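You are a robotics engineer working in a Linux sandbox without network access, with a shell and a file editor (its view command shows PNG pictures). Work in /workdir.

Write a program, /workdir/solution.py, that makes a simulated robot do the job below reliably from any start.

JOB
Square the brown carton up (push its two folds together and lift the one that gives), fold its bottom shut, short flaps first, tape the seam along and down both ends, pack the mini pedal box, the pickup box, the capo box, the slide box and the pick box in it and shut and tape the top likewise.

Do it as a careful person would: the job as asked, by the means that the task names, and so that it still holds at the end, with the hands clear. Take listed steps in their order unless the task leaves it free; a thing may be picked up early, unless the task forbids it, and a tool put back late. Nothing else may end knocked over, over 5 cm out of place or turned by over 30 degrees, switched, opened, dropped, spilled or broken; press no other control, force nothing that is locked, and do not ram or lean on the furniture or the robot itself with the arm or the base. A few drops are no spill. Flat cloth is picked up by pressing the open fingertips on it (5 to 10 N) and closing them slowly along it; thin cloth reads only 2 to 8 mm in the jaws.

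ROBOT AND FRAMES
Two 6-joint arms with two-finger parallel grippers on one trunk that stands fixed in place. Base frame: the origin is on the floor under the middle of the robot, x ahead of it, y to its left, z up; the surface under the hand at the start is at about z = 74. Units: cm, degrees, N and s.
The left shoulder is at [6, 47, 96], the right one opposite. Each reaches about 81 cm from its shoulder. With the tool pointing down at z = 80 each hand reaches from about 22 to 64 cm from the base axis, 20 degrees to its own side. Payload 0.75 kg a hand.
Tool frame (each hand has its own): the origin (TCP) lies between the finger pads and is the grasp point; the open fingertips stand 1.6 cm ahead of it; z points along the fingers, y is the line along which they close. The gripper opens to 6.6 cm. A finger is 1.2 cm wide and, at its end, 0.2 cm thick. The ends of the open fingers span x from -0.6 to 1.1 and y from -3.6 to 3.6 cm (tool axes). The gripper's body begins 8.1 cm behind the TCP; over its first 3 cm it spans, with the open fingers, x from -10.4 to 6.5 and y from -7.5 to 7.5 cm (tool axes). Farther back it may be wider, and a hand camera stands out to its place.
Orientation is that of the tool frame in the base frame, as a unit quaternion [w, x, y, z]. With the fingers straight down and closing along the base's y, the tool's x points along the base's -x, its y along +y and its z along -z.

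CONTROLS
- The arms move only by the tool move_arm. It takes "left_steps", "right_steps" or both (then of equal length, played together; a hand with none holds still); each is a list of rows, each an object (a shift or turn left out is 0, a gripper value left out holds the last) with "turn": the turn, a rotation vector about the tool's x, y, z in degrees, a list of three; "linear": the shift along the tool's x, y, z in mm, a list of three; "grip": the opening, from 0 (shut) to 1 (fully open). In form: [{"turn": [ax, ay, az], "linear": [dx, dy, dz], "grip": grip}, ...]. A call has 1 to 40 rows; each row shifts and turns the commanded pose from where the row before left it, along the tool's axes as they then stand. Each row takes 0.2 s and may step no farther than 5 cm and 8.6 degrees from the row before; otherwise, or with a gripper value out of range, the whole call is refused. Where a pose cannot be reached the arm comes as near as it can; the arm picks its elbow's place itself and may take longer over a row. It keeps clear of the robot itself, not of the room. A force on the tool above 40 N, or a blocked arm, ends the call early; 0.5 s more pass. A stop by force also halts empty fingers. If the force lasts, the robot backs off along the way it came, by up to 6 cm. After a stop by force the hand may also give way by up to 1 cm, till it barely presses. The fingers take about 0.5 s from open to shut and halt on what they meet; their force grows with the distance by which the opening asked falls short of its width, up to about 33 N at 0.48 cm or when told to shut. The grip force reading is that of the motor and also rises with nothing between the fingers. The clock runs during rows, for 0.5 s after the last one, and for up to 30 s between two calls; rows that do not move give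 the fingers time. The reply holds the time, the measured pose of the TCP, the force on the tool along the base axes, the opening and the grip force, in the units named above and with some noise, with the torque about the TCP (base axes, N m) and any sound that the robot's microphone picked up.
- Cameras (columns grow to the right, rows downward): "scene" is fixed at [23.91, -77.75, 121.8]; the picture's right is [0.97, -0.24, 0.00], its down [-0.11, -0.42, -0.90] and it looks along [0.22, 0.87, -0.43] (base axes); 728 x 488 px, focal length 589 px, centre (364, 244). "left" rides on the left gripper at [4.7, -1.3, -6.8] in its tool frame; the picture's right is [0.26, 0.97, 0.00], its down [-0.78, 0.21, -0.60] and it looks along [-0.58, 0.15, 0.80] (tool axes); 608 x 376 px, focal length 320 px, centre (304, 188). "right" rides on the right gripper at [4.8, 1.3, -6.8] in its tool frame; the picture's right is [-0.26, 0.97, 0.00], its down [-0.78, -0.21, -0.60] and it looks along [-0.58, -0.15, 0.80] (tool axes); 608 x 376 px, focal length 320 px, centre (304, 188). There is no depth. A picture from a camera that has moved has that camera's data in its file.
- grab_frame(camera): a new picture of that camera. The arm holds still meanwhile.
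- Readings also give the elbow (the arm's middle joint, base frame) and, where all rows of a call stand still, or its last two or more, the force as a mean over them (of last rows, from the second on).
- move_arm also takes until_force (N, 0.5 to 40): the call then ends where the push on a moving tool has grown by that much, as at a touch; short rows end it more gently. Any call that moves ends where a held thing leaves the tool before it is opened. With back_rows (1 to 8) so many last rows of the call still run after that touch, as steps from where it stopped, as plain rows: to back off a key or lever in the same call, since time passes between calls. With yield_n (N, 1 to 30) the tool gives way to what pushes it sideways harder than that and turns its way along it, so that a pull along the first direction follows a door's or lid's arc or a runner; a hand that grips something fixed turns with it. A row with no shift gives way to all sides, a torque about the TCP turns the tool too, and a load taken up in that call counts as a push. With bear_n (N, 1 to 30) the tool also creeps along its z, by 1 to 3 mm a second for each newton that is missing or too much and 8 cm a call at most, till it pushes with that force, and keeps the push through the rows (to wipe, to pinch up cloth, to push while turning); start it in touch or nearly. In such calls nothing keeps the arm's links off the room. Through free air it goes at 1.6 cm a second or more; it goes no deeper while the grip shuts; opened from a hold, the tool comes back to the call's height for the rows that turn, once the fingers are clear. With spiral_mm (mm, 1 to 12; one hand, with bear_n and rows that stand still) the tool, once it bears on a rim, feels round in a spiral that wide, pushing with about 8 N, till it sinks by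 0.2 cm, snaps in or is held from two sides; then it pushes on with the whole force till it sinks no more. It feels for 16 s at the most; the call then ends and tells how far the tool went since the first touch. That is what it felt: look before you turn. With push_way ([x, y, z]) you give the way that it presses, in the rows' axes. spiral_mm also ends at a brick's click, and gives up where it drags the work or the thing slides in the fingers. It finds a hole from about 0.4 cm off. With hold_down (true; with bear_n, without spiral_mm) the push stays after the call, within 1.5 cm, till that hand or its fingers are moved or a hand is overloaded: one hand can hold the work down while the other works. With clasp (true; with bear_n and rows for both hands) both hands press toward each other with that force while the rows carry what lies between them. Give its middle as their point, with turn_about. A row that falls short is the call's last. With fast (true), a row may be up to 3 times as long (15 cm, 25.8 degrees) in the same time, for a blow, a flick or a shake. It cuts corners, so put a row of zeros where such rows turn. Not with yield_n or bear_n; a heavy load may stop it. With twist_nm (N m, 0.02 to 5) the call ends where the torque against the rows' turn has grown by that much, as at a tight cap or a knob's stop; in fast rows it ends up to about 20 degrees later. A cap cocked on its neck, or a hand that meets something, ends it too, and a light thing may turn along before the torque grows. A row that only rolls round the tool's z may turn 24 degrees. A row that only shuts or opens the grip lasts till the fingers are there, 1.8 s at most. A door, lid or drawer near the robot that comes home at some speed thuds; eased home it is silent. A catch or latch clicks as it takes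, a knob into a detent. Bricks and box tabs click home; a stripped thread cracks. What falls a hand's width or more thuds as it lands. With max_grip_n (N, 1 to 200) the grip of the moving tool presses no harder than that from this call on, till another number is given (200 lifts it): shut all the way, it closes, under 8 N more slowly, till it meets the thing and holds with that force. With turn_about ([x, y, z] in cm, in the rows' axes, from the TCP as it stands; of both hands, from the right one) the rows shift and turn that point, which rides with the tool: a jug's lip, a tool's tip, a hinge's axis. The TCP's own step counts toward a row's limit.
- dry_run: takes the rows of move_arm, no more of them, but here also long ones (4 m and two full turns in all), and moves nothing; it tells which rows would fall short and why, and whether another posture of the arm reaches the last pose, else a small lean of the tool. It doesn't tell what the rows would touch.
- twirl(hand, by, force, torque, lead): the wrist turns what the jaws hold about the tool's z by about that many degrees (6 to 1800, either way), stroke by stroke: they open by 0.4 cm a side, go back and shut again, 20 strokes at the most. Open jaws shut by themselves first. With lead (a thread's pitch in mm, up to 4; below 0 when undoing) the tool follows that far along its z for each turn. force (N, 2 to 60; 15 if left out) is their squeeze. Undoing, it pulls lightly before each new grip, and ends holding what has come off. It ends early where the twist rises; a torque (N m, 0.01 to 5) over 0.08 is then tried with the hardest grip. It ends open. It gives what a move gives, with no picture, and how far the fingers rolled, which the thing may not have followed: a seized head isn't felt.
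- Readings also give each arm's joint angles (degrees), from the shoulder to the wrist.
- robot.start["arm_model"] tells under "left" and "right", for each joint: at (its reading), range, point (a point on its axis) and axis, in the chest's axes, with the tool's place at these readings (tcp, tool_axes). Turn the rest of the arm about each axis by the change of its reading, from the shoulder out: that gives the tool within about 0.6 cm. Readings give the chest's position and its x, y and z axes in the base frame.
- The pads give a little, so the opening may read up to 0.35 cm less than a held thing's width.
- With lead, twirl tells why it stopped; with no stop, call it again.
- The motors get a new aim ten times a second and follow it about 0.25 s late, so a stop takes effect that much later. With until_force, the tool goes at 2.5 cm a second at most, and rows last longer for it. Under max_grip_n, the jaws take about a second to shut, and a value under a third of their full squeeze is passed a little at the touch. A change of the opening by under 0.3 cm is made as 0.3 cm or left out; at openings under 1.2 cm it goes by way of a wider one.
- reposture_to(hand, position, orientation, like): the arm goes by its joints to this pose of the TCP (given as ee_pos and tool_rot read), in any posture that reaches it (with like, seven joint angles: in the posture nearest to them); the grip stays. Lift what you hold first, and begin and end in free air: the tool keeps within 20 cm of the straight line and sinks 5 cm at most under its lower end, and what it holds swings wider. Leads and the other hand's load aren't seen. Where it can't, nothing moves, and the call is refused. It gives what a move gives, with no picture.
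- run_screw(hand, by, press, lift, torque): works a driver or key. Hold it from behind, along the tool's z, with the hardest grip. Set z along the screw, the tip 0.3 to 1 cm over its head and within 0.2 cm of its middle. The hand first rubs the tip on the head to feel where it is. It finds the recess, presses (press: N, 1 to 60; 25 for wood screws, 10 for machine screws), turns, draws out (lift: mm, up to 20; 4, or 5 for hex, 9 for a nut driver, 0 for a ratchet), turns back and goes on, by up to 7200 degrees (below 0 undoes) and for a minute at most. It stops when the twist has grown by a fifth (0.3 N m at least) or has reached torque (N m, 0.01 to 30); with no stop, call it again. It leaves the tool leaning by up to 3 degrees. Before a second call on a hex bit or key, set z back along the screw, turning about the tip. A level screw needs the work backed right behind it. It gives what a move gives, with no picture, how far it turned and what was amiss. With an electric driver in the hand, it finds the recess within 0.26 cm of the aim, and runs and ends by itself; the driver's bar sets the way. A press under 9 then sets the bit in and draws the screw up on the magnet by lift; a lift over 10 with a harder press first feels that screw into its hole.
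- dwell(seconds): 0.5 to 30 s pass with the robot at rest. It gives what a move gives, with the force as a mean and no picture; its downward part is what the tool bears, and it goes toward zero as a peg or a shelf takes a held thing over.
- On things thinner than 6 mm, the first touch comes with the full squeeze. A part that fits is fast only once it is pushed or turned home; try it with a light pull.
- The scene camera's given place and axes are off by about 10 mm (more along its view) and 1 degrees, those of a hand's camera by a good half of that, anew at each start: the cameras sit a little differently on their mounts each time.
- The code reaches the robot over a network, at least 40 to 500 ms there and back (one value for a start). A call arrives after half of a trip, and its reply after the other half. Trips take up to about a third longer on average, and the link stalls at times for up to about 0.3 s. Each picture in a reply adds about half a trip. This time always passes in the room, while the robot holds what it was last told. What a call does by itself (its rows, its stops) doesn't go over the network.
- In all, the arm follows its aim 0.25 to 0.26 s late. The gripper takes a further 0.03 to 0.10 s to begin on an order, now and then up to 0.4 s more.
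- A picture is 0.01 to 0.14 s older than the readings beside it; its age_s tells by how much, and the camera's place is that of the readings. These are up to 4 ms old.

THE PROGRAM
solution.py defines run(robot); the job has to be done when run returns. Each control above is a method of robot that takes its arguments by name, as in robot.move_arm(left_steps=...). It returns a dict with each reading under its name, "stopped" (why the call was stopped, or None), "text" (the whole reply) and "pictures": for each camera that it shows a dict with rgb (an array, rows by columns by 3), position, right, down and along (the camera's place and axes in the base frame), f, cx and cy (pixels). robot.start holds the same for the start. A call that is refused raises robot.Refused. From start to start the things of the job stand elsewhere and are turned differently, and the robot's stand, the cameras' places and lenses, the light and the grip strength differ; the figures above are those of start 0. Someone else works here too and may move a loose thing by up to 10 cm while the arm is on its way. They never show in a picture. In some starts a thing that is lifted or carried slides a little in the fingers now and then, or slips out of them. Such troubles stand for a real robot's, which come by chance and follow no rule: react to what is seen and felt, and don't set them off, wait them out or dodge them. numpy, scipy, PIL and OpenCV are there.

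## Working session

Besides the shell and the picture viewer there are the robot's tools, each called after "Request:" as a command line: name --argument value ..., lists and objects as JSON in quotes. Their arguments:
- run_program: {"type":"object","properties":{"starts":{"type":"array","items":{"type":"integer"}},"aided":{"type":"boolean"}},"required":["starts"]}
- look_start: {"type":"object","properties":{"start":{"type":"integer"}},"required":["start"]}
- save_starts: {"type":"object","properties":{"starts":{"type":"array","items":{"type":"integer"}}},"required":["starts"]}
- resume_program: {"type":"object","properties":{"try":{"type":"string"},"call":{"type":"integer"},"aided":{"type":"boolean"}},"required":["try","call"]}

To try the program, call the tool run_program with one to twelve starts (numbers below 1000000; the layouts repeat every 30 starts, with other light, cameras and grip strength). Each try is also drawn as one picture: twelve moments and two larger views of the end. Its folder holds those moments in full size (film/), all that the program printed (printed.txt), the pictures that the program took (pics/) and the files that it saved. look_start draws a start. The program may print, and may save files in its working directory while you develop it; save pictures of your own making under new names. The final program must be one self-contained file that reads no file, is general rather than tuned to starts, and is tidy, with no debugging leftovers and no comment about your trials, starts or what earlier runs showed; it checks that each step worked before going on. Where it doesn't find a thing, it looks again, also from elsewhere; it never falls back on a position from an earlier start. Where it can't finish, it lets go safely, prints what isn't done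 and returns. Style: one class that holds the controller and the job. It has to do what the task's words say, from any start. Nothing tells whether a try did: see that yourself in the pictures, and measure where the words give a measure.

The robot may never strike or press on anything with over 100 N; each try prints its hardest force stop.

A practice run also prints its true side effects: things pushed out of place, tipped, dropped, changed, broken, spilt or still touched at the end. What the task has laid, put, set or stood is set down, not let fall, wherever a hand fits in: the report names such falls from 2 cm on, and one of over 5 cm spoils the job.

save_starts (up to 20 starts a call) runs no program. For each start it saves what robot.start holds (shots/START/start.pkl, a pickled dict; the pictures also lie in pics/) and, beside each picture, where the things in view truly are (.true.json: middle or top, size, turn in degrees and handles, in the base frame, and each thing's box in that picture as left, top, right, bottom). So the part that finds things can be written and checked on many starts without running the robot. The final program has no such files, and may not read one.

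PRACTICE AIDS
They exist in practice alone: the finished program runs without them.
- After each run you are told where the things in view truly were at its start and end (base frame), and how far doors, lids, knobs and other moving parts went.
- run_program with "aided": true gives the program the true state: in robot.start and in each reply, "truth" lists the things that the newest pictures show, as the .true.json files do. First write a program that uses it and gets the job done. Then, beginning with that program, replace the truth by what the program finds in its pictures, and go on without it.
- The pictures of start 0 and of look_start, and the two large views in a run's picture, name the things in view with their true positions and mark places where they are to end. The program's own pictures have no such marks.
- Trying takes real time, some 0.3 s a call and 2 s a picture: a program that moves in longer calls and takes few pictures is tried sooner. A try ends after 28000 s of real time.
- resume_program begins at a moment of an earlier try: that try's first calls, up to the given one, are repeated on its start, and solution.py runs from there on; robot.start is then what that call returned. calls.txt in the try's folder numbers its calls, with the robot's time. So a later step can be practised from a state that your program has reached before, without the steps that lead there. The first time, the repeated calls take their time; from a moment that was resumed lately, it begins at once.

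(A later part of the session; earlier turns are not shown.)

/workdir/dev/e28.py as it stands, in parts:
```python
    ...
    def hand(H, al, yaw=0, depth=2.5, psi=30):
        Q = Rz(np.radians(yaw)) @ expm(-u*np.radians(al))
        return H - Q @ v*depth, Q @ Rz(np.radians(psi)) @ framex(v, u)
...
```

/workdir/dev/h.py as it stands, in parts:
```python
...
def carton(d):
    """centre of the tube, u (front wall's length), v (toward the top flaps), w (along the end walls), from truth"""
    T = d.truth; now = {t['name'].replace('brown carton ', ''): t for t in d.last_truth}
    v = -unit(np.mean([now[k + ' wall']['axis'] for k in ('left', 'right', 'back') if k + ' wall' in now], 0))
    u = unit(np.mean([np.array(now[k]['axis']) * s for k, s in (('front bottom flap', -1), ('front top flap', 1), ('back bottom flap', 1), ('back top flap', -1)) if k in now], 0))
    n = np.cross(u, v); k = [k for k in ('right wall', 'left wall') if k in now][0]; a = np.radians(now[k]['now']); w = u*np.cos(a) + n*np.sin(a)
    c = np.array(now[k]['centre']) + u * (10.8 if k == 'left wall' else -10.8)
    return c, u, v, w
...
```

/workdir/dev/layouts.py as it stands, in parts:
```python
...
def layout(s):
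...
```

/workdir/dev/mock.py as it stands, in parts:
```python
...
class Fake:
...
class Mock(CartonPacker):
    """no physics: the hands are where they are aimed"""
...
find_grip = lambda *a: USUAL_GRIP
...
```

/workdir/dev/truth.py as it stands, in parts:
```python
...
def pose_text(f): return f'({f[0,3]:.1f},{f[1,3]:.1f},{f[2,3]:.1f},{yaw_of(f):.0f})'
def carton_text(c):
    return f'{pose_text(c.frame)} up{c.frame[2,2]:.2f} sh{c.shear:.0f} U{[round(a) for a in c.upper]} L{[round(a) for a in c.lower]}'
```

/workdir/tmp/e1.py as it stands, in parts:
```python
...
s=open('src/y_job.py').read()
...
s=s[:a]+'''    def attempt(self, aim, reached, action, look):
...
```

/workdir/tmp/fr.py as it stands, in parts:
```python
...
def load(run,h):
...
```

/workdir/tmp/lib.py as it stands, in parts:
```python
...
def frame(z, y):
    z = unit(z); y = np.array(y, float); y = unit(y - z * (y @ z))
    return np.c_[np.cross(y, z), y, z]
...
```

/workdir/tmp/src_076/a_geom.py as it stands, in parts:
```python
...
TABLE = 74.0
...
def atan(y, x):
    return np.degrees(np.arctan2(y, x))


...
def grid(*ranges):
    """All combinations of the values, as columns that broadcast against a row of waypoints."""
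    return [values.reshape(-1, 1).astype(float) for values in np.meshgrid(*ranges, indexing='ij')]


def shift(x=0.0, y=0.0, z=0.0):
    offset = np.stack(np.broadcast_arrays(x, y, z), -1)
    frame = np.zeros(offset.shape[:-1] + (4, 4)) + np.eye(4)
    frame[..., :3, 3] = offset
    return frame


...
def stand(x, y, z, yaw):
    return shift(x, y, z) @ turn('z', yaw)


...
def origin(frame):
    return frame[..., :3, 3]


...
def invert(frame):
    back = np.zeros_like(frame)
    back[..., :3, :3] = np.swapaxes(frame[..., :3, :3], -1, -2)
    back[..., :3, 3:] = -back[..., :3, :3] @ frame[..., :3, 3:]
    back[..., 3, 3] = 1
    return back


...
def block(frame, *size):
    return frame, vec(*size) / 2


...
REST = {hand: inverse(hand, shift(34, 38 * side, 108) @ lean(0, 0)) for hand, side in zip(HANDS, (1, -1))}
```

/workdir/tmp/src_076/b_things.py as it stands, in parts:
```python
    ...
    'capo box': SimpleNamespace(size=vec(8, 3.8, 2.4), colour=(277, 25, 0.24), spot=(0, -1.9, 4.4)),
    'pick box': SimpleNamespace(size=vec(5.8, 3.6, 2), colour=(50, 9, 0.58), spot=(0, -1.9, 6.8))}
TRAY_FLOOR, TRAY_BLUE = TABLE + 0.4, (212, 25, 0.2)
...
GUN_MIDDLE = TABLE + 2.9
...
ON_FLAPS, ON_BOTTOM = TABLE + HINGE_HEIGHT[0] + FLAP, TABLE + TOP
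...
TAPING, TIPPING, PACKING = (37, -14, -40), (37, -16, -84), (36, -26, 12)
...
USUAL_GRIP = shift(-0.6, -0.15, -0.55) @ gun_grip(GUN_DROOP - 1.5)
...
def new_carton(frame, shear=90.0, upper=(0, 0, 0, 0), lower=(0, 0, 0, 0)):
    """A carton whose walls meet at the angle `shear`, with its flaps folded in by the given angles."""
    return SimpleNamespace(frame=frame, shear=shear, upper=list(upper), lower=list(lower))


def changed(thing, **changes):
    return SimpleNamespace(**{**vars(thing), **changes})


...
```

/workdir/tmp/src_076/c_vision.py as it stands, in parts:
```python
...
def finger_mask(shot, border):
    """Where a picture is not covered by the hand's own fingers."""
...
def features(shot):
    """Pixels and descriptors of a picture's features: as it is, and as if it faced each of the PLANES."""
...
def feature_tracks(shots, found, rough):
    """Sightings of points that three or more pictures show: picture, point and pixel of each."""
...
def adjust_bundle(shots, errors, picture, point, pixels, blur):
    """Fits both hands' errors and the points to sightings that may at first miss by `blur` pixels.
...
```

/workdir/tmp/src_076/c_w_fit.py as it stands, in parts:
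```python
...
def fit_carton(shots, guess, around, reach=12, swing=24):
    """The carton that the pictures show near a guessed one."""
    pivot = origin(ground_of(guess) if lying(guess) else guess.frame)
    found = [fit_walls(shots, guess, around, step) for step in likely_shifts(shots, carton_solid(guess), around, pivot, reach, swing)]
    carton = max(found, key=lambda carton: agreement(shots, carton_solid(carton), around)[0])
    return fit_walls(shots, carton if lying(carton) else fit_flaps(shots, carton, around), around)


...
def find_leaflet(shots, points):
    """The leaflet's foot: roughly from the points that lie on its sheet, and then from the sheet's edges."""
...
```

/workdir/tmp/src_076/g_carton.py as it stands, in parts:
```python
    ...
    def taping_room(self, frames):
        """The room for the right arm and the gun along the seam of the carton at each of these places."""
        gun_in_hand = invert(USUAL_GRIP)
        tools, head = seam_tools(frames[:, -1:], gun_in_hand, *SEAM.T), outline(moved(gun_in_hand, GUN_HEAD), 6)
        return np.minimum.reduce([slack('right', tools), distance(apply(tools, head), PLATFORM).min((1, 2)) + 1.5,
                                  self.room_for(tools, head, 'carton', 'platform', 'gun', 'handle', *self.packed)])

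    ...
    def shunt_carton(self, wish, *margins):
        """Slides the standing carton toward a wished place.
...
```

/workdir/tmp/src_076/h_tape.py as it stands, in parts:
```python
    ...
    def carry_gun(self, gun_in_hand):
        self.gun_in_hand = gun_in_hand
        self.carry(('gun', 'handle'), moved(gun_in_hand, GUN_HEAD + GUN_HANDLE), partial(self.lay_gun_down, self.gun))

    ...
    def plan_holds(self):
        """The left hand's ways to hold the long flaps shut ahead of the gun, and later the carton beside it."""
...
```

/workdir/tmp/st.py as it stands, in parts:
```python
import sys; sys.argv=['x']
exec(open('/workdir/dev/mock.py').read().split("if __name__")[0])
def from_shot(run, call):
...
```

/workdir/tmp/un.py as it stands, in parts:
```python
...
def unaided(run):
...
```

View /workdir/runs/076_start174/film.png

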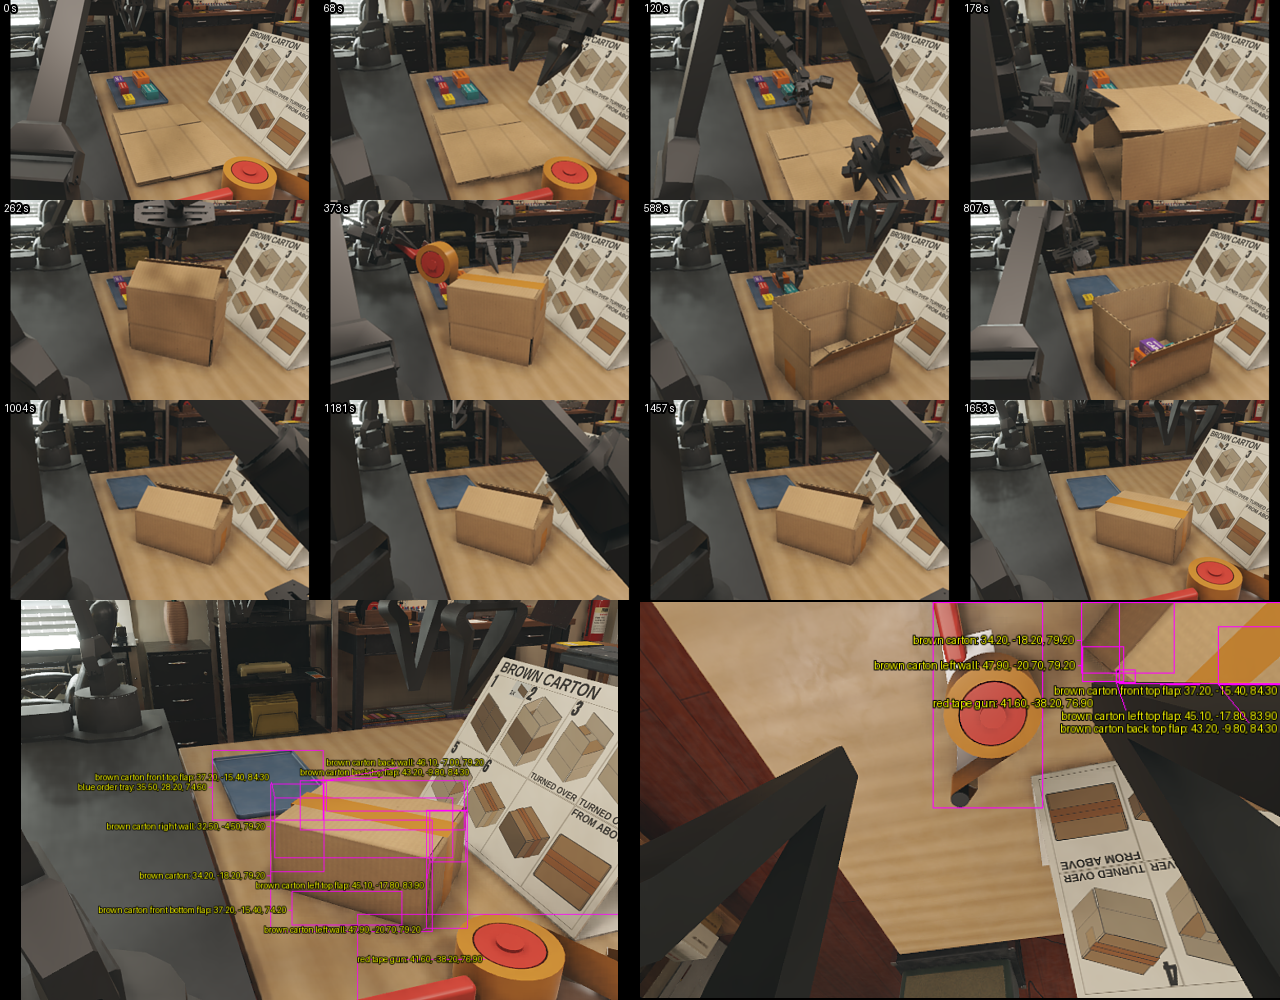

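```bash
cd /workdir && cat dev/mock.py; cat dev/harness.py; cat dev/x1.py; cat dv.sh fin.sh tmp/m.sh tmp/ms.py
```

```text
import sys
for f in ('src/a_geom','src/b_things','src/c_vision','src/c_w_fit'): exec(compile(open(f'/workdir/{f}.py').read(),f,'exec'))
import glob
exec(compile(''.join(open(f).read() for f in sorted(glob.glob('/workdir/src/[d-y]_*.py'))),'cls','exec'))
for f in ('dev/truth','dev/layouts'): exec(compile(open(f'/workdir/{f}.py').read(),f,'exec'))
import time, traceback
np.set_printoptions(precision=1, suppress=True, linewidth=200)
FROM = ([x[2:] for x in sys.argv if x.startswith('f=')] + [''])[0]
class Fake:
    Refused = RuntimeError
    def __init__(s, n):
        s.start = pickle.load(open(f'/workdir/shots/{n}/start.pkl', 'rb')); s.time = 0
class Mock(CartonPacker):
    """no physics: the hands are where they are aimed"""
    def joints(s, hand): return s.aim[hand] if hasattr(s, 'aim') else read_joints(hand, s.reading)
    def play(s, tracks, openings=None, rest=0, free=False, **feel):
        if (openings or {}).get(s.holder): s.holder = s.load = None
        s.opening.update(openings or {}); s.robot.time += .2 * (max([len(t) for t in tracks.values()], default=0) + rest) + .8
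        for h, t in tracks.items(): s.aim[h] = t[-1]
    def wait(s, t): s.robot.time += t
    def width(s, hand): return 2
    def picture(s, hand): return SimpleNamespace(camera=s.tool(hand) @ s.mount[hand])
    def note(s, *a): pass
    def open_folds(s, *a):
        s.reading = {'right_finger_force': 2}; super().open_folds(*a); return True
    def tool(s, h): return s.aimed(h)
    def command_for(s, *a): return None
    def behind(s, h): return 0
    def look_at_carton(s): s.look_at(origin(s.carton.frame), HANDS)
    def look_at_gun(s): s.look_at(origin(s.gun), ('right',), span=36, slants=(10, 25))
    def look_at_box(s, name): s.look_at(origin(s.boxes[name]), ('left' if s.boxes[name][1, 3] > -8 else 'right',), span=34, slants=(0, 12, 25))
    def look_at_tape(s, end): s.taped.add(end)
    def check_carton(s, *a): pass
    check_box = check_carton
    def roll_over(s, normal, *points): s.roll(*points)
    def holds(s, hand, w): return True
    def weigh(s, moves, **o):
        b = super().weigh(moves, **o); b.moves, b.o = moves, o; s.last.append(b); return b
    def explain(s, b):
        o = dict(b.o); o.pop('mind_other', 0); touch, skip = o.pop('touch', ()), o.pop('skip', ()); S = {k: v for k, v in {**s.solids(), **o}.items() if k not in skip}; out = []; Q = {}; B = {}
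        for h, m in b.moves.items():
            P = b.poses[h](*m.course); P = P.reshape(-1, 4, 4); q = Q[h] = inverse(h, P); B[h] = s.balls(h, m.opening); c, r = arm_balls(h, q, B[h])
            sl = [slack(h, P[i:i + 1]) for i in range(len(P))]; i = np.argmin(sl); L = [(sl[i], f'slack@{i}{q[i].round().astype(int).tolist()}'.replace(' ', ''))]
            for k, v in S.items():
                f = TIP_BALLS * (k in touch); d = distance(c[:, f:], v) - r[f:]; i, n = np.unravel_index(d.argmin(), d.shape); L.append((d.min(), f'{k}@{i}b{n + f}'))
            out += [f'{h[0]}:{t}={v:.1f}' for v, t in sorted(L)[:3] if v < 1]
        for h in HANDS: Q.setdefault(h, s.aim[h]); B.setdefault(h, s.balls(h))
        g = np.ravel(s.apart(Q, B)); return ' {' + ' '.join(out) + (f' apart@{g.argmin()}={g.min():.1f}' if g.min() < 1 else '') + '}'
    def plan(s, purpose, *v, **o):
        s.last = []
        try: return super().plan(purpose, *v, **o)
        finally:
            b = max(s.last, key=lambda x: x.score)
            if purpose != 'look' or b.room < .1: s.rooms.append(f'{s.step}:{b.room:.1f}' + (str([[round(float(np.ravel(a)[0]), 1) for a in [y for x in p.args for y in (x.args if isinstance(x, partial) else [x])] if not callable(a) and np.size(a) == 1] for p in b.poses.values()]).replace(' ', '').replace('.0', '') if s.verbose else '') + (s.explain(b) if b.room < (.6 if s.verbose else .1) else ''))
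shows_colour = lambda *a: True
find_grip = lambda *a: USUAL_GRIP
exec([x for x in open('/workdir/dev/harness.py').read().split('\n\n') if 'def short' in x][0].split("def log(*a): print(*a, file=open('log.txt', 'a'))")[1])
def trial(n, verbose=False, until=None, cls=Mock):
    j = cls(Fake(n)); w = layout(n); j.rooms = []; j.last = []; j.verbose = verbose; t0 = time.time()
    for k in ('carton', 'gun', 'tray', 'leaflet', 'boxes'): setattr(j, k, getattr(w, k))
    j.table = SimpleNamespace(near=w.table[0], right=w.gun[1, 3] - 32)
    j.aim = {h: vec(*q) for h, q in zip(HANDS, SURVEY[-1])}; end = 'ok'
    try:
        for aim, reached, action, look in j.steps():
            j.step = name = short(aim); k = 0
            while not reached():
                action(); look(); k += 1
                if name in ('stand', 'square', 'turn', 'tow'): j.rooms.append(pose_text(j.carton.frame))
                if k > 6: raise Trouble('loops')
            if k > {'square': 2, 'turn': 3, 'pickup': 3}.get(name, 2 if aim.startswith('pack') else 1): end += f' {name}x{k}'
            if name == until: break
    except Trouble as e: end = f'TROUBLE {j.step}: {e} {[x.lineno for x in traceback.extract_tb(e.__traceback__)][1:]}'
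    R = j.rooms[max([0] + [i for i, r in enumerate(j.rooms) if r.startswith(FROM)][:1]):]
    if not verbose: R = [r for r in R if r[0] != '(' and ('{' in r and end != 'ok' and r is R[-1] or .1 <= float(r.split(':')[1].split()[0]) < .45 and r.count("tape") < 9)]
    print(n, end, f'{j.robot.time:.0f}s cpu{time.time() - t0:.0f}', *R, flush=True); return j
if __name__ == '__main__':
    a = sys.argv[1:]; v = '-v' in a; until = [x[2:] for x in a if x.startswith('u=')]
    for n in [int(x) for x in a if x.isdigit()] or range(30): trial(n, v, until[0] if until else None)

# ---------------------------------------------------------------- practice only: harness (truth is only logged)
import os, pickle, glob, json, time, traceback
np.set_printoptions(precision=1, suppress=True, linewidth=200)
START = int(os.getcwd().split('start')[-1]) if 'start' in os.getcwd() else 0
def log(*a): print(*a, file=open('log.txt', 'a'))
def short(aim):
    for k, v in (('square', 'square'), ('stand the', 'stand'), ('turn the', 'turn'), ('raise the', 'tow'), ('put the', 'home')):
        if aim.startswith(k): return v
    w = aim.split(); two = '2' * ('top' in w)
    return w[-2] if w[0] == 'pack' else 'tape' + two if w[0] == 'tape' else w[2] + two

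class Spy:
    def __init__(s, robot): s.robot = robot; s.start = robot.start; s.Refused = robot.Refused; s.n = 0; s.truth = []; s.heard = []; s.log = []; s.time = 0; s.moves = []
    def __getattr__(s, name):
        def call(**k):
            o = getattr(s.robot, name)(**k); s.n += 1; s.time = o.get('time_s', s.time)
            if name != 'grab_frame': s.moves.append((s.n, name, k, {a: b for a, b in o.items() if a not in ('pictures', 'truth')}))
            if name == 'grab_frame': s.truth.append(o.get('truth'))
            s.heard += [l[7:] for l in o.get('text', '').split('\n') if l.startswith('heard')]
            if o.get('stopped'): log('  STOP', s.n, o['stopped'][:150])
            return o
        return call

class Dev(CartonPacker):
    NOTES = (); step = 'survey'; UNTIL = None; marks = ''
    def picture(s, hand):
        shot = super().picture(hand); shot.call = s.robot.n; shot.truth = s.robot.truth[-1]; shot.step = s.step
        shot.state = {k: getattr(s, k, None) for k in ('carton', 'gun', 'gun_in_hand', 'tray', 'leaflet')}; shot.state['boxes'] = dict(s.boxes)
        shot.state['q'] = {h: s.joints(h) for h in HANDS}; shot.state['width'] = {h: s.width(h) for h in HANDS}; shot.state['load'] = s.load and s.load.solid
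        s.robot.log.append(changed(shot, rgb=None, free=None)); s.kept.append((s.robot.log[-1], shot)) if s.step == 'survey' else None
        return shot
    def latest(s, n=4): return merge_truth(s.robot.truth[-(n if s.step != 'survey' else 40):])
    def off(s, a, b, period=360): return '(%.1f,%.1f,%.1f,%.0f)' % (*(origin(a) - origin(b)), wrap(yaw_of(a) - yaw_of(b), period))
    def note(s, *a):
        n, T = s.robot.n, s.latest(); heard, s.robot.heard = s.robot.heard, []; heard = ' '.join(h[:34] for h in heard)
        if a[0] == 'carton':
            c = true_carton(T, a[1]); return log(n, s.step, 'see', carton_text(a[1]), 'like %.2f' % likeness(a[2], carton_solid(a[1]), s.around('carton', *s.packed)), 'TRUE', c and carton_text(c), heard)
        if a[0] == 'check':
            c = true_carton(s.latest(2), s.carton); return log(n, s.step, 'check', *[np.round(x).astype(int) for x in a[1:]], c and s.off(s.carton.frame, c.frame), heard)
        if a[0] == 'gun': return log(n, s.step, 'gun', pose_text(s.gun), 'red tape gun' in T and s.off(s.gun, true_frame(T['red tape gun'])), heard)
        if a[0] in ('box', 'close'):
            f = s.boxes[a[1]] if a[0] == 'box' else a[2]
            return log(n, s.step, a[0], a[1], f is not None and pose_text(f), a[1] in T and (s.off(f, true_frame(T[a[1]]), 180) if f is not None else 'T' + pose_text(true_frame(T[a[1]]))), a[1] in T and 't%d' % T[a[1]]['tilt'], heard)
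        if a[0] == 'grip':
            g = invert(s.gun_in_hand); t = 'red tape gun' in T and s.true_grip(T['red tape gun'])
            return log(n, s.step, 'grip', *[f'{origin(x)} phi{atan(x[0, 2], -x[2, 2]):.1f}' for x in (g, t) if x is not False], s.width('right'), heard)
        if a[0] == 'cells': print(' ', s.step, a[1])
        c = None
        if s.NOTES == 'all' or a[0] in s.NOTES:
            s.robot.grab_frame(camera='scene'); T = s.latest(1); c = true_carton(T, s.carton)
            if 'red tape gun' in T and s.load and 'gun' in s.load.names and c is not None:
                g = s.true_grip(T['red tape gun']); R = invert(c.frame) @ s.tool('right') @ invert(g) @ ROLLER
                a = a + ('roller', origin(R) - vec(0, 0, TOP), 'e%.0f phi%.0f' % (atan(-R[2, 0], R[0, 0]), atan(g[0, 2], -g[2, 2])))
        err = [(origin(s.tool(h)) - origin(s.aimed(h))).round(1).tolist() for h in HANDS]
        log(n, s.step, *[np.round(np.array(x) * 1.0, 2).tolist() if not isinstance(x, str) else x for x in a], 'e', *err, 'F', *[[round(x) for x in s.reading[h + '_wrist_force']] for h in HANDS], carton_text(c) if c else '', heard)
    def true_grip(s, t):
        tool = s.tool('right'); c = vec(*t['centre']); w = tool[:3, :3].T @ (c - t['handles'][0])
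        gy = vec(0, np.sign(w[1]), 0); gx = unit(w * vec(1, 0, 1)); G = shift(*c); G[:3, :3] = tool[:3, :3] @ np.c_[gx, gy, np.cross(gx, gy)]
        return invert(G) @ tool
    def survey(s):
        if s.step != 'survey': return
        s.kept = []; super().survey(); T = s.latest()
        for a, b in s.kept: a.camera, a.tool = b.camera, b.tool
        s.kept = None
        log('table', s.table, 'leaflet', s.leaflet is not None and pose_text(s.leaflet), 'carton leaflet' in T and pose_text(true_leaflet(T['carton leaflet'])),
            'tray', s.tray is not None and pose_text(s.tray), 'blue order tray' in T and pose_text(true_tray(T['blue order tray'])))
    def withdraw(s): log(s.robot.n, s.step, 'WITHDRAW', traceback.format_exc().strip().split('\n')[-1][:150]); super().withdraw()
    def attempt(s, aim, *rest):
        name = short(aim)
        if getattr(s, 'skip_to', None) not in (None, name): return
        if s.step == s.UNTIL: raise Trouble('enough')
        if getattr(s, 'skip_to', None) is None:
            s.wait(.5); d = {k: v for k, v in s.__dict__.items() if k != 'robot'}; d['reading'] = {k: v for k, v in s.reading.items() if k not in ('pictures', 'truth')}
            pickle.dump({**d, 'call': s.robot.n, 'skip_to': name}, open(f'ck_{name}.pkl', 'wb')); s.marks += f' {name}:{s.robot.n}'
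        s.skip_to, s.step = None, name; super().attempt(aim, *rest)

def practise(robot, cls):
    spy = Spy(robot); j = cls(spy) if robot.start['time_s'] == 0 else cls.__new__(cls); t0 = time.time()
    if robot.start['time_s'] > 0:
        for f in sorted(glob.glob(f'/workdir/runs/*_start{START}/ck_*.pkl'))[::-1]:
            d = pickle.load(open(f, 'rb'))
            if abs(d['reading']['time_s'] - robot.start['time_s']) < .3 and norm(vec(*d['reading']['right_ee_pos']) - robot.start['right_ee_pos']) < .1: break
        else: raise RuntimeError('no checkpoint')
        spy.n = d.pop('call'); j.__dict__.update(d); j.robot = spy; j.step = 'resumed'; j.marks = ''; print('resumed', f)
    try: j.do_job()
    finally:
        log(j.marks); print(j.marks.split()[-1:], 'end %.0f s, real %.0f, cpu %.0f' % (spy.time, time.time() - t0, time.process_time()))
        pickle.dump(spy.log, open('shots.pkl', 'wb')); pickle.dump(({a: b for a, b in robot.start.items() if a not in ('pictures', 'truth')}, spy.moves, j.errors), open('moves.pkl', 'wb'))
class X(Dev):
    NOTES = ('upright', 'left gone', 'stood', 'carried', 'bent', 'shorts')
def run(robot): practise(robot, X)
#!/bin/bash
# ./dv.sh dev/xNN.py : practice build
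cd /workdir; cat src/[a-y]_*.py dev/truth.py dev/harness.py "$@" > solution.py; python3 -m py_compile solution.py
#!/bin/bash
# ./fin.sh : final build (notes stripped)
cd /workdir; cat src/[a-z]_*.py | grep -v '^ *self\.note(' > solution.py; python3 -m py_compile solution.py && grep -n "note" solution.py; python3 -m pyflakes solution.py 2>/dev/null; wc -l solution.py
#!/bin/bash
cd /workdir; (OMP_NUM_THREADS=1 python3 dev/mock.py "$@" $(seq 0 14) > tmp/m1.txt & OMP_NUM_THREADS=1 python3 dev/mock.py "$@" $(seq 15 29) > tmp/m2.txt; wait); cat tmp/m1.txt tmp/m2.txt > tmp/m.txt
import re
for l in open('/workdir/tmp/m.txt'):
    if not l[0].isdigit(): print(l.strip()); continue
    head=l.split(' cpu')[0]
    P=re.findall(r' (\(\d[^)]*\))',l)
    T=[re.findall(r'%s:(-?\d+\.\d)'%k,l) for k in (' tape',' tape2',' long',' long2',' short',' short2',' tow')]
    print(head.replace('turnx4 ',''), *[p.replace('.0','').replace(',87.1','').replace(',79.2','') for p in (P[2],P[-1])], *[min(map(float,t)) if t else None for t in T], end=' | ')
```

```bash
cd /workdir && OMP_NUM_THREADS=1 python3 dev/mock.py -v f=tow 24 18; cat dev/layouts.py; cat > tmp/t174.py <<'E'
exec(open('/workdir/tmp/un.py').read())
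S = unaided('076_start174')
print([(s.call,s.hand[0]) for s in S if s.call>420])
E
python3 tmp/t174.py
```

```text
24 ok turnx4 946s cpu15 tow:1.1[[-6,20,0,2.5]] (39.0,-14.0,79.2,-45) short2:0.9[[3,0,8,18,90],[1,0,3,18,90]] long2:1.0[[2,-4,40,44,0],[0,-4,-20,32,180]] tape2:2.0[[8,0]] tape2:2.0[[38,-30,103,0,10]] tape2:1.8[[-5,0,0,35,0],[0]] tape2:0.9[[0,6.5,-45,45,0],[0]] tape2:2.0[[8,-5]]
18 ok turnx4 898s cpu17 tow:0.4[[3,20,0,2.5]] {r:carton@22b42=0.4} (34.0,-18.5,79.2,-55) short2:0.9[[3,0,13,18,-90],[1,0,3,18,90]] long2:1.0[[2,-7.5,40,32,180],[0,-7.5,0,44,0]] tape2:2.0[[8,0]] tape2:2.0[[38,-30,103,0,10]] tape2:1.8[[-5,0,0,35,0],[0]] tape2:1.0[[0,6.5,-45,45,180],[0]] tape2:2.0[[0,0]]
import json, glob, os, pickle
EDGE=[24.5,25,21,22,23,19,19,23,15,17,17,22,19,15,21,24,14,18,14,24,25,14,21,14,19,20,19,24,20,18]
FOOT=[61,62,61,60,60,57,56,59,51,54,54,61,56,52,60,63,51,57,52,64,63,51,58,51,57,56,57,62,58,57]
def layout_truth(s):
    L = [json.load(open(f))['things'] for k in (s, s + 30, s + 60) for f in glob.glob(f'/workdir/shots/{k}/pics/*.true.json')]
    for f in glob.glob('/workdir/runs/*/survey.pkl'):
        if int(f.split('start')[1].split('/')[0]) % 30 == s:
            g = f.replace('survey.pkl', 'survey_truth.json')
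            if not os.path.exists(g): json.dump(pickle.load(open(f, 'rb'))['truth'], open(g, 'w'))
    for f in glob.glob('/workdir/runs/*/survey_truth.json'):
        if int(f.split('start')[1].split('/')[0]) % 30 == s: L += json.load(open(f))
    return merge_truth(L)
def fake_gun(c, s):
    P = outline(GUN_HEAD + GUN_HANDLE); S = carton_solid(c)
    for y in np.arange(-25, -90, -.5):
        g = stand(FOOT[s] - 15, y, GUN_MIDDLE, s * 7 % 30 - 15)
        if distance(apply(g, P), S).min() > 1 + s * 3 % 7 and y < c.frame[1, 3] - 15: return g
def layout(s):
    T = layout_truth(s); w = SimpleNamespace(); c = true_carton(T)
    g = ground_of(c); w.carton = lying_carton(stand(g[0, 3], g[1, 3], TABLE, yaw_of(g)), 2); g = ground_of(w.carton)
    w.boxes = {k: true_frame(T[k]) for k in BOXES if k in T}
    P = np.array([origin(f) for f in w.boxes.values()]); y = yaw_of(list(w.boxes.values())[0])
    w.tray = true_tray(T['blue order tray']) if 'blue order tray' in T else stand(*P.mean(0)[:2], TABLE, y)
    w.leaflet = true_leaflet(T['carton leaflet']) if 'carton leaflet' in T else stand(FOOT[s], -13, TABLE, 0)
    w.gun = true_frame(T['red tape gun']) if 'red tape gun' in T else fake_gun(w.carton, s)
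    w.table = (EDGE[s], 100, -85, 55); w.known = [k for k in ('blue order tray', 'carton leaflet', 'red tape gun') if k in T]
    return w
[(421, 'r'), (429, 'l'), (430, 'r'), (432, 'l'), (433, 'r'), (447, 'l'), (448, 'r'), (450, 'r'), (453, 'r'), (461, 'r'), (463, 'l'), (474, 'l'), (475, 'r'), (482, 'r'), (484, 'l'), (485, 'r'), (487, 'l'), (488, 'r'), (490, 'l'), (491, 'r'), (494, 'r'), (497, 'r'), (505, 'r'), (507, 'l'), (518, 'l'), (519, 'r'), (526, 'r'), (528, 'l'), (529, 'r'), (531, 'l'), (532, 'r'), (534, 'l'), (535, 'r'), (537, 'r'), (541, 'r'), (549, 'r'), (551, 'l'), (561, 'l'), (562, 'r'), (570, 'r'), (572, 'l'), (573, 'r'), (575, 'l'), (576, 'r'), (578, 'l'), (579, 'r'), (581, 'r'), (584, 'r'), (593, 'r'), (595, 'l'), (605, 'l'), (606, 'r'), (613, 'r'), (615, 'l'), (616, 'r'), (619, 'l'), (620, 'r'), (622, 'l'), (623, 'r'), (625, 'r'), (628, 'r'), (636, 'r'), (638, 'l'), (649, 'l'), (650, 'r'), (657, 'r'), (659, 'l'), (660, 'r'), (662, 'l'), (663, 'r'), (665, 'l'), (666, 'r'), (668, 'r'), (671, 'r'), (680, 'r'), (682, 'l'), (684, 'l'), (719, 'r'), (721, 'l'), (722, 'r')]
```

```bash
cd /workdir && cat > tmp/t174.py <<'E'
exec(open('/workdir/tmp/un.py').read())
S = unaided('076_start174'); by={s.call:s for s in S}
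exec(open('/workdir/dev/mock.py').read().split("if __name__")[0].replace("find_grip = lambda *a: USUAL_GRIP",""))
shots=S[:16]; found=[features(s) for s in shots]
errors=pickle.load(open('/workdir/tmp/err_076_start174.pkl','rb'))
_,points,_=adjust_bundle(shots,errors,*feature_tracks(shots,found,False),2)
j=Mock(Fake(24)); w=layout(24); j.rooms=[]; j.last=[]; j.verbose=True; j.step='x'
for k in ('carton','gun','tray','leaflet','boxes'): setattr(j,k,getattr(w,k))
print('true leaflet',pose_text(j.leaflet)); j.leaflet=find_leaflet(shots,points); print(pose_text(j.leaflet)); j.boxes={}
j.table=SimpleNamespace(near=19,right=-80); j.gun=stand(42,-63,GUN_MIDDLE,0)
j.aim=dict(REST)
for cs,gs in (((447,448),(461,463)),((490,491),(505,507)),((534,535),(549,551)),((578,579),(593,595)),((622,623),(636,638)),((665,666),(680,682))):
    c=fit_carton([by[k] for k in cs],new_carton(stand(39,-14,ON_BOTTOM,-45),upper=(53,84,53,84),lower=[90]*4),[block(shift(60, 0, TABLE - 10), 200, 300, 20)])
    r=by[gs[0]]; r.opening=2.2; r.free=np.pad(finger_mask(r,5)[3:-3,3:-3],3)
    g=find_grip([r,by[gs[1]]],r.tool)
    j.carton=c; j.holder='right'; j.carry_gun(invert(g)); j.rooms=[]
    try: j.plan_holds()
    except NoRoom: pass
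    print(carton_text(c), origin(g), atan(g[0,2],-g[2,2]).round(1), j.rooms, 'usual', origin(USUAL_GRIP), j.taping_room(c.frame[None,None]))
E
python3 tmp/t174.py
```

```text
true leaflet (57.0,-13.0,74.0,0)
(58.0,-13.2,74.0,-1)
(39.9,-12.7,79.2,-48) up1.00 sh91 U[52, 84, 54, 84] L[90, 90, 90, 90] [-5.6 -2.   0.4] 56.3 ['x:1.8[[-3,0,0,35,0],[0]]', 'x:-0.5[[0,6.5,-45,45,0],[0]] {r:slack@5[94,69,26,-63,100,30]=-0.1 apart@2=0.9}'] usual [-5.6 -1.8 -0.3] [0.1]
(39.9,-12.9,79.2,-48) up1.00 sh90 U[54, 84, 54, 84] L[90, 90, 90, 90] [-5.8 -1.6  0.6] 55.6 ['x:1.8[[-3,0,0,35,0],[0]]', 'x:0.6[[0,6.5,-45,45,0],[0]] {r:slack@5[95,66,32,-63,99,32]=0.6 apart@2=0.9}'] usual [-5.6 -1.8 -0.3] [0.3]
(39.9,-12.8,79.2,-48) up1.00 sh90 U[54, 84, 54, 84] L[90, 90, 90, 90] [-6.6 -1.6  0.9] 66.0 ['x:1.8[[-3,0,0,35,0],[0]]', 'x:-24.6[[0,6.5,-45,45,0],[0]] {r:slack@4[93,69,11,-60,115,19]=-3.1 r:carton@4b168=-0.0 apart@2=0.9}'] usual [-5.6 -1.8 -0.3] [-0.1]
(39.9,-12.8,79.2,-48) up1.00 sh90 U[54, 84, 54, 84] L[90, 90, 90, 90] [-5.3 -1.9  0.6] 60.9 ['x:1.8[[-3,0,0,35,0],[0]]', 'x:-12.7[[0,6.5,-45,45,0],[0]] {r:slack@5[94,77,11,-64,109,22]=-1.6 r:carton@5b168=0.2 apart@2=0.9}'] usual [-5.6 -1.8 -0.3] [-0.4]
(40.0,-12.9,79.2,-48) up1.00 sh90 U[54, 84, 54, 84] L[90, 90, 90, 90] [-5.3 -2.   0.4] 59.6 ['x:1.8[[-3,0,0,35,0],[0]]', 'x:-13.1[[0,6.5,-45,45,0],[0]] {r:slack@5[94,77,11,-65,107,22]=-1.6 r:carton@5b168=0.5 apart@2=0.9}'] usual [-5.6 -1.8 -0.3] [-0.2]
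(39.9,-12.9,79.2,-47) up1.00 sh91 U[54, 84, 54, 84] L[90, 90, 90, 90] [-5.4 -1.6  1. ] 57.8 ['x:1.8[[-3,0,0,35,0],[0]]', 'x:0.9[[0,6.5,-45,45,0],[0]]'] usual [-5.6 -1.8 -0.3] [1.]
```

```bash
cd /workdir && cat >> tmp/t174.py <<'E'
j.holder=j.load=None; j.gun_home=stand(41.6,-38.2,GUN_MIDDLE,-2)
j.boxes={'pick box':c.frame@shift()}
j.carton=changed(c,frame=stand(39.9,-12.8,ON_BOTTOM,-48)); j.cramped=[j.carton.frame]; j.rooms=[]
j.shunt_carton(TAPING, j.taping_room, j.handiness, j.homing_room, j.novelty)
print(j.rooms, carton_text(j.carton), origin(invert(j.cramped[0])@j.carton.frame))
for yaw in (-35,-40,-45,-50,-55,-60):
    print('yaw',yaw)
    x,y=grid(range(34,44),range(-20,-8,1))
    F=stand(x,y,ON_BOTTOM,yaw)
    m=np.minimum.reduce([f(F) for f in (j.taping_room,j.handiness,j.homing_room,j.footing)])
    print(np.clip(m,-9,9).reshape(10,-1))
E
python3 tmp/t174.py | tail -68
```

```text
(39.9,-12.9,79.2,-47) up1.00 sh91 U[54, 84, 54, 84] L[90, 90, 90, 90] [-5.4 -1.6  1. ] 57.8 ['x:1.8[[-3,0,0,35,0],[0]]', 'x:0.9[[0,6.5,-45,45,0],[0]]'] usual [-5.6 -1.8 -0.3] [1.]
['x:2.4[[180,55,55,0],[0,35,35,0]]'] (38.0,-14.5,79.2,-48) up1.00 sh91 U[54, 84, 54, 84] L[90, 90, 90, 90] [ 0.  -2.5  0. ]
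yaw -35
[[-1.9 -1.9 -1.9 -1.9 -1.9 -1.9 -1.9 -1.9 -1.9 -1.9 -1.9 -1.9]
 [-1.5 -1.5 -1.5 -1.5 -1.5 -1.5 -1.5 -1.5 -1.5 -1.5 -1.5 -1.5]
 [-0.8 -0.8 -0.8 -0.8 -0.8 -0.8 -0.8 -0.8 -0.8 -0.8 -0.8 -0.8]
 [-0.9 -0.1  0.2  0.2  0.2  0.2  0.2  0.2  0.2  0.2  0.2  0.2]
 [-1.5 -0.9 -0.3  0.6  0.7  0.7  0.7  0.7  0.7  0.7  0.7  0.7]
 [-1.9 -1.1 -0.3 -0.1 -0.1 -0.1 -0.1 -0.  -0.   0.   0.   0. ]
 [-1.4 -0.7 -0.6 -1.  -1.  -0.9 -0.9 -0.9 -0.9 -0.9 -0.8 -0.8]
 [-2.  -1.2 -1.  -1.7 -1.8 -1.8 -1.8 -1.8 -1.7 -1.7 -1.7 -1.7]
 [-1.6 -1.9 -1.9 -1.9 -2.7 -2.7 -2.7 -2.6 -2.6 -2.6 -2.6 -2.6]
 [-1.9 -2.6 -2.8 -2.7 -2.7 -3.5 -3.5 -3.5 -3.5 -3.5 -3.4 -3.4]]
yaw -40
[[-1.5 -1.5 -1.5 -1.5 -1.5 -1.5 -1.5 -1.5 -1.5 -1.5 -1.5 -1.5]
 [-0.8 -0.8 -0.8 -0.8 -0.8 -0.8 -0.8 -0.8 -0.8 -0.8 -0.8 -0.8]
 [ 0.   0.2  0.2  0.2  0.2  0.2  0.2  0.2  0.2  0.2  0.2  0.2]
 [-0.4  0.2  0.7  0.7  0.7  0.7  0.7  0.7  0.7  0.7  0.7  0.7]
 [-1.2 -0.4  0.4  0.7  0.7  0.7  0.7  0.7  0.7  0.7  0.7  0.7]
 [-1.7 -1.  -0.4  0.3  0.7  0.7  0.7  0.7  0.7  0.7  0.7  0.7]
 [-2.2 -1.5 -0.7  0.2  0.3  0.3  0.4  0.4  0.4  0.4  0.4  0.5]
 [-1.6 -0.8 -0.2  0.  -0.2 -0.5 -0.5 -0.5 -0.5 -0.5 -0.4 -0.4]
 [-2.2 -1.5 -0.9 -0.8 -0.8 -1.2 -1.4 -1.4 -1.3 -1.3 -1.3 -1.3]
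 [-1.6 -1.1 -1.6 -1.7 -1.7 -1.7 -2.2 -2.2 -2.2 -2.2 -2.2 -2.1]]
yaw -45
[[-0.7 -0.7 -0.7 -0.7 -0.7 -0.7 -0.7 -0.7 -0.7 -1.6 -1.6 -2.2]
 [ 0.2  0.3  0.3  0.3  0.3  0.3  0.3  0.3  0.3 -0.9 -1.6 -2. ]
 [ 0.   0.5  0.7  0.7  0.7  0.7  0.7  0.7  0.7 -0.5 -1.6 -1.9]
 [-0.2  0.3  0.7  0.7  0.7  0.7  0.7  0.7  0.7 -0.3 -1.6 -1.7]
 [-0.5  0.1  0.5  0.7  0.7  0.7  0.7  0.7  0.7 -0.1 -1.6 -1.6]
 [-1.2 -0.5  0.3  0.7  1.2  1.6  1.6  1.6  1.1  0.1 -1.6 -1.6]
 [-1.9 -1.1 -0.4  0.3  1.   1.4  1.8  1.8  1.2  0.2 -1.6 -1.6]
 [-2.4 -1.7 -1.  -0.1  0.7  1.2  0.9  1.   1.   0.3 -1.6 -1.6]
 [-1.7 -1.  -0.4  0.   0.4  0.4  0.1  0.1  0.1  0.1 -1.6 -1.6]
 [-2.4 -1.7 -0.9 -0.5 -0.5 -0.5 -0.5 -0.8 -0.8 -0.7 -1.6 -1.6]]
yaw -50
[[ 0.4  0.5  0.5  0.5  0.5  0.4 -1.6 -1.6 -2.2 -3.2 -4.2 -5.2]
 [ 0.2  0.7  0.7  0.7  0.7  0.6 -1.  -1.6 -2.1 -3.1 -4.  -5. ]
 [ 0.   0.5  0.7  0.7  0.7  0.7 -0.6 -1.6 -1.9 -2.9 -3.9 -4.9]
 [-0.2  0.3  0.7  1.1  1.1  0.8 -0.4 -1.6 -1.8 -2.8 -3.8 -4.8]
 [-0.4  0.1  0.5  1.   1.4  0.9 -0.2 -1.6 -1.7 -2.7 -3.7 -4.7]
 [-0.7 -0.1  0.3  0.7  1.2  0.9 -0.1 -1.6 -1.7 -2.7 -3.7 -4.6]
 [-1.3 -0.6  0.1  0.5  1.   1.  -0.  -1.6 -1.6 -2.6 -3.6 -4.6]
 [-2.  -1.2 -0.4  0.3  0.7  1.   0.  -1.6 -1.6 -2.5 -3.5 -4.5]
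 [-2.5 -1.9 -1.1 -0.2  0.5  0.9  0.1 -1.6 -1.6 -2.5 -3.5 -4.5]
 [-1.8 -1.1 -0.6 -0.2  0.2  0.2  0.1 -1.6 -1.6 -2.5 -3.5 -4.5]]
yaw -55
[[ 0.4  0.7  0.6 -0.9 -1.6 -2.  -3.  -4.  -5.  -6.  -7.  -8. ]
 [ 0.2  0.7  0.7 -0.6 -1.6 -1.9 -2.9 -3.9 -4.9 -5.9 -6.9 -7.9]
 [ 0.   0.5  0.8 -0.4 -1.6 -1.8 -2.8 -3.8 -4.8 -5.8 -6.8 -7.8]
 [-0.2  0.3  0.7 -0.3 -1.6 -1.8 -2.8 -3.8 -4.8 -5.8 -6.8 -7.8]
 [-0.4  0.1  0.5 -0.2 -1.6 -1.7 -2.7 -3.7 -4.7 -5.7 -6.7 -7.7]
 [-0.6 -0.1  0.3 -0.1 -1.6 -1.7 -2.7 -3.7 -4.7 -5.7 -6.7 -7.7]
 [-0.9 -0.4  0.1 -0.1 -1.6 -1.7 -2.7 -3.7 -4.7 -5.7 -6.7 -7.7]
 [-1.5 -0.7 -0.2 -0.1 -1.6 -1.7 -2.7 -3.7 -4.7 -5.7 -6.7 -7.7]
 [-2.1 -1.2 -0.4 -0.1 -1.6 -1.7 -2.7 -3.7 -4.7 -5.7 -6.7 -7.7]
 [-2.6 -1.8 -1.  -0.2 -1.6 -1.7 -2.7 -3.7 -4.7 -5.7 -6.7 -7.7]]
yaw -60
[[-0.2 -1.6 -1.7 -2.7 -3.7 -4.7 -5.7 -6.7 -7.7 -8.7 -9.  -9. ]
 [-0.1 -1.6 -1.7 -2.7 -3.7 -4.7 -5.7 -6.7 -7.7 -8.7 -9.  -9. ]
 [-0.1 -1.6 -1.6 -2.6 -3.6 -4.6 -5.6 -6.6 -7.6 -8.6 -9.  -9. ]
 [-0.2 -1.6 -1.6 -2.6 -3.6 -4.6 -5.6 -6.6 -7.6 -8.6 -9.  -9. ]
 [-0.4 -1.6 -1.6 -2.6 -3.6 -4.6 -5.6 -6.6 -7.6 -8.6 -9.  -9. ]
 [-0.6 -1.6 -1.6 -2.6 -3.6 -4.6 -5.6 -6.6 -7.6 -8.6 -9.  -9. ]
 [-0.8 -1.6 -1.6 -2.6 -3.6 -4.6 -5.6 -6.6 -7.6 -8.6 -9.  -9. ]
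 [-1.1 -1.6 -1.6 -2.6 -3.6 -4.6 -5.6 -6.6 -7.6 -8.6 -9.  -9. ]
 [-1.6 -1.6 -1.7 -2.7 -3.7 -4.7 -5.7 -6.7 -7.7 -8.7 -9.  -9. ]
 [-2.1 -1.6 -1.8 -2.8 -3.8 -4.8 -5.8 -6.8 -7.8 -8.8 -9.  -9. ]]
```

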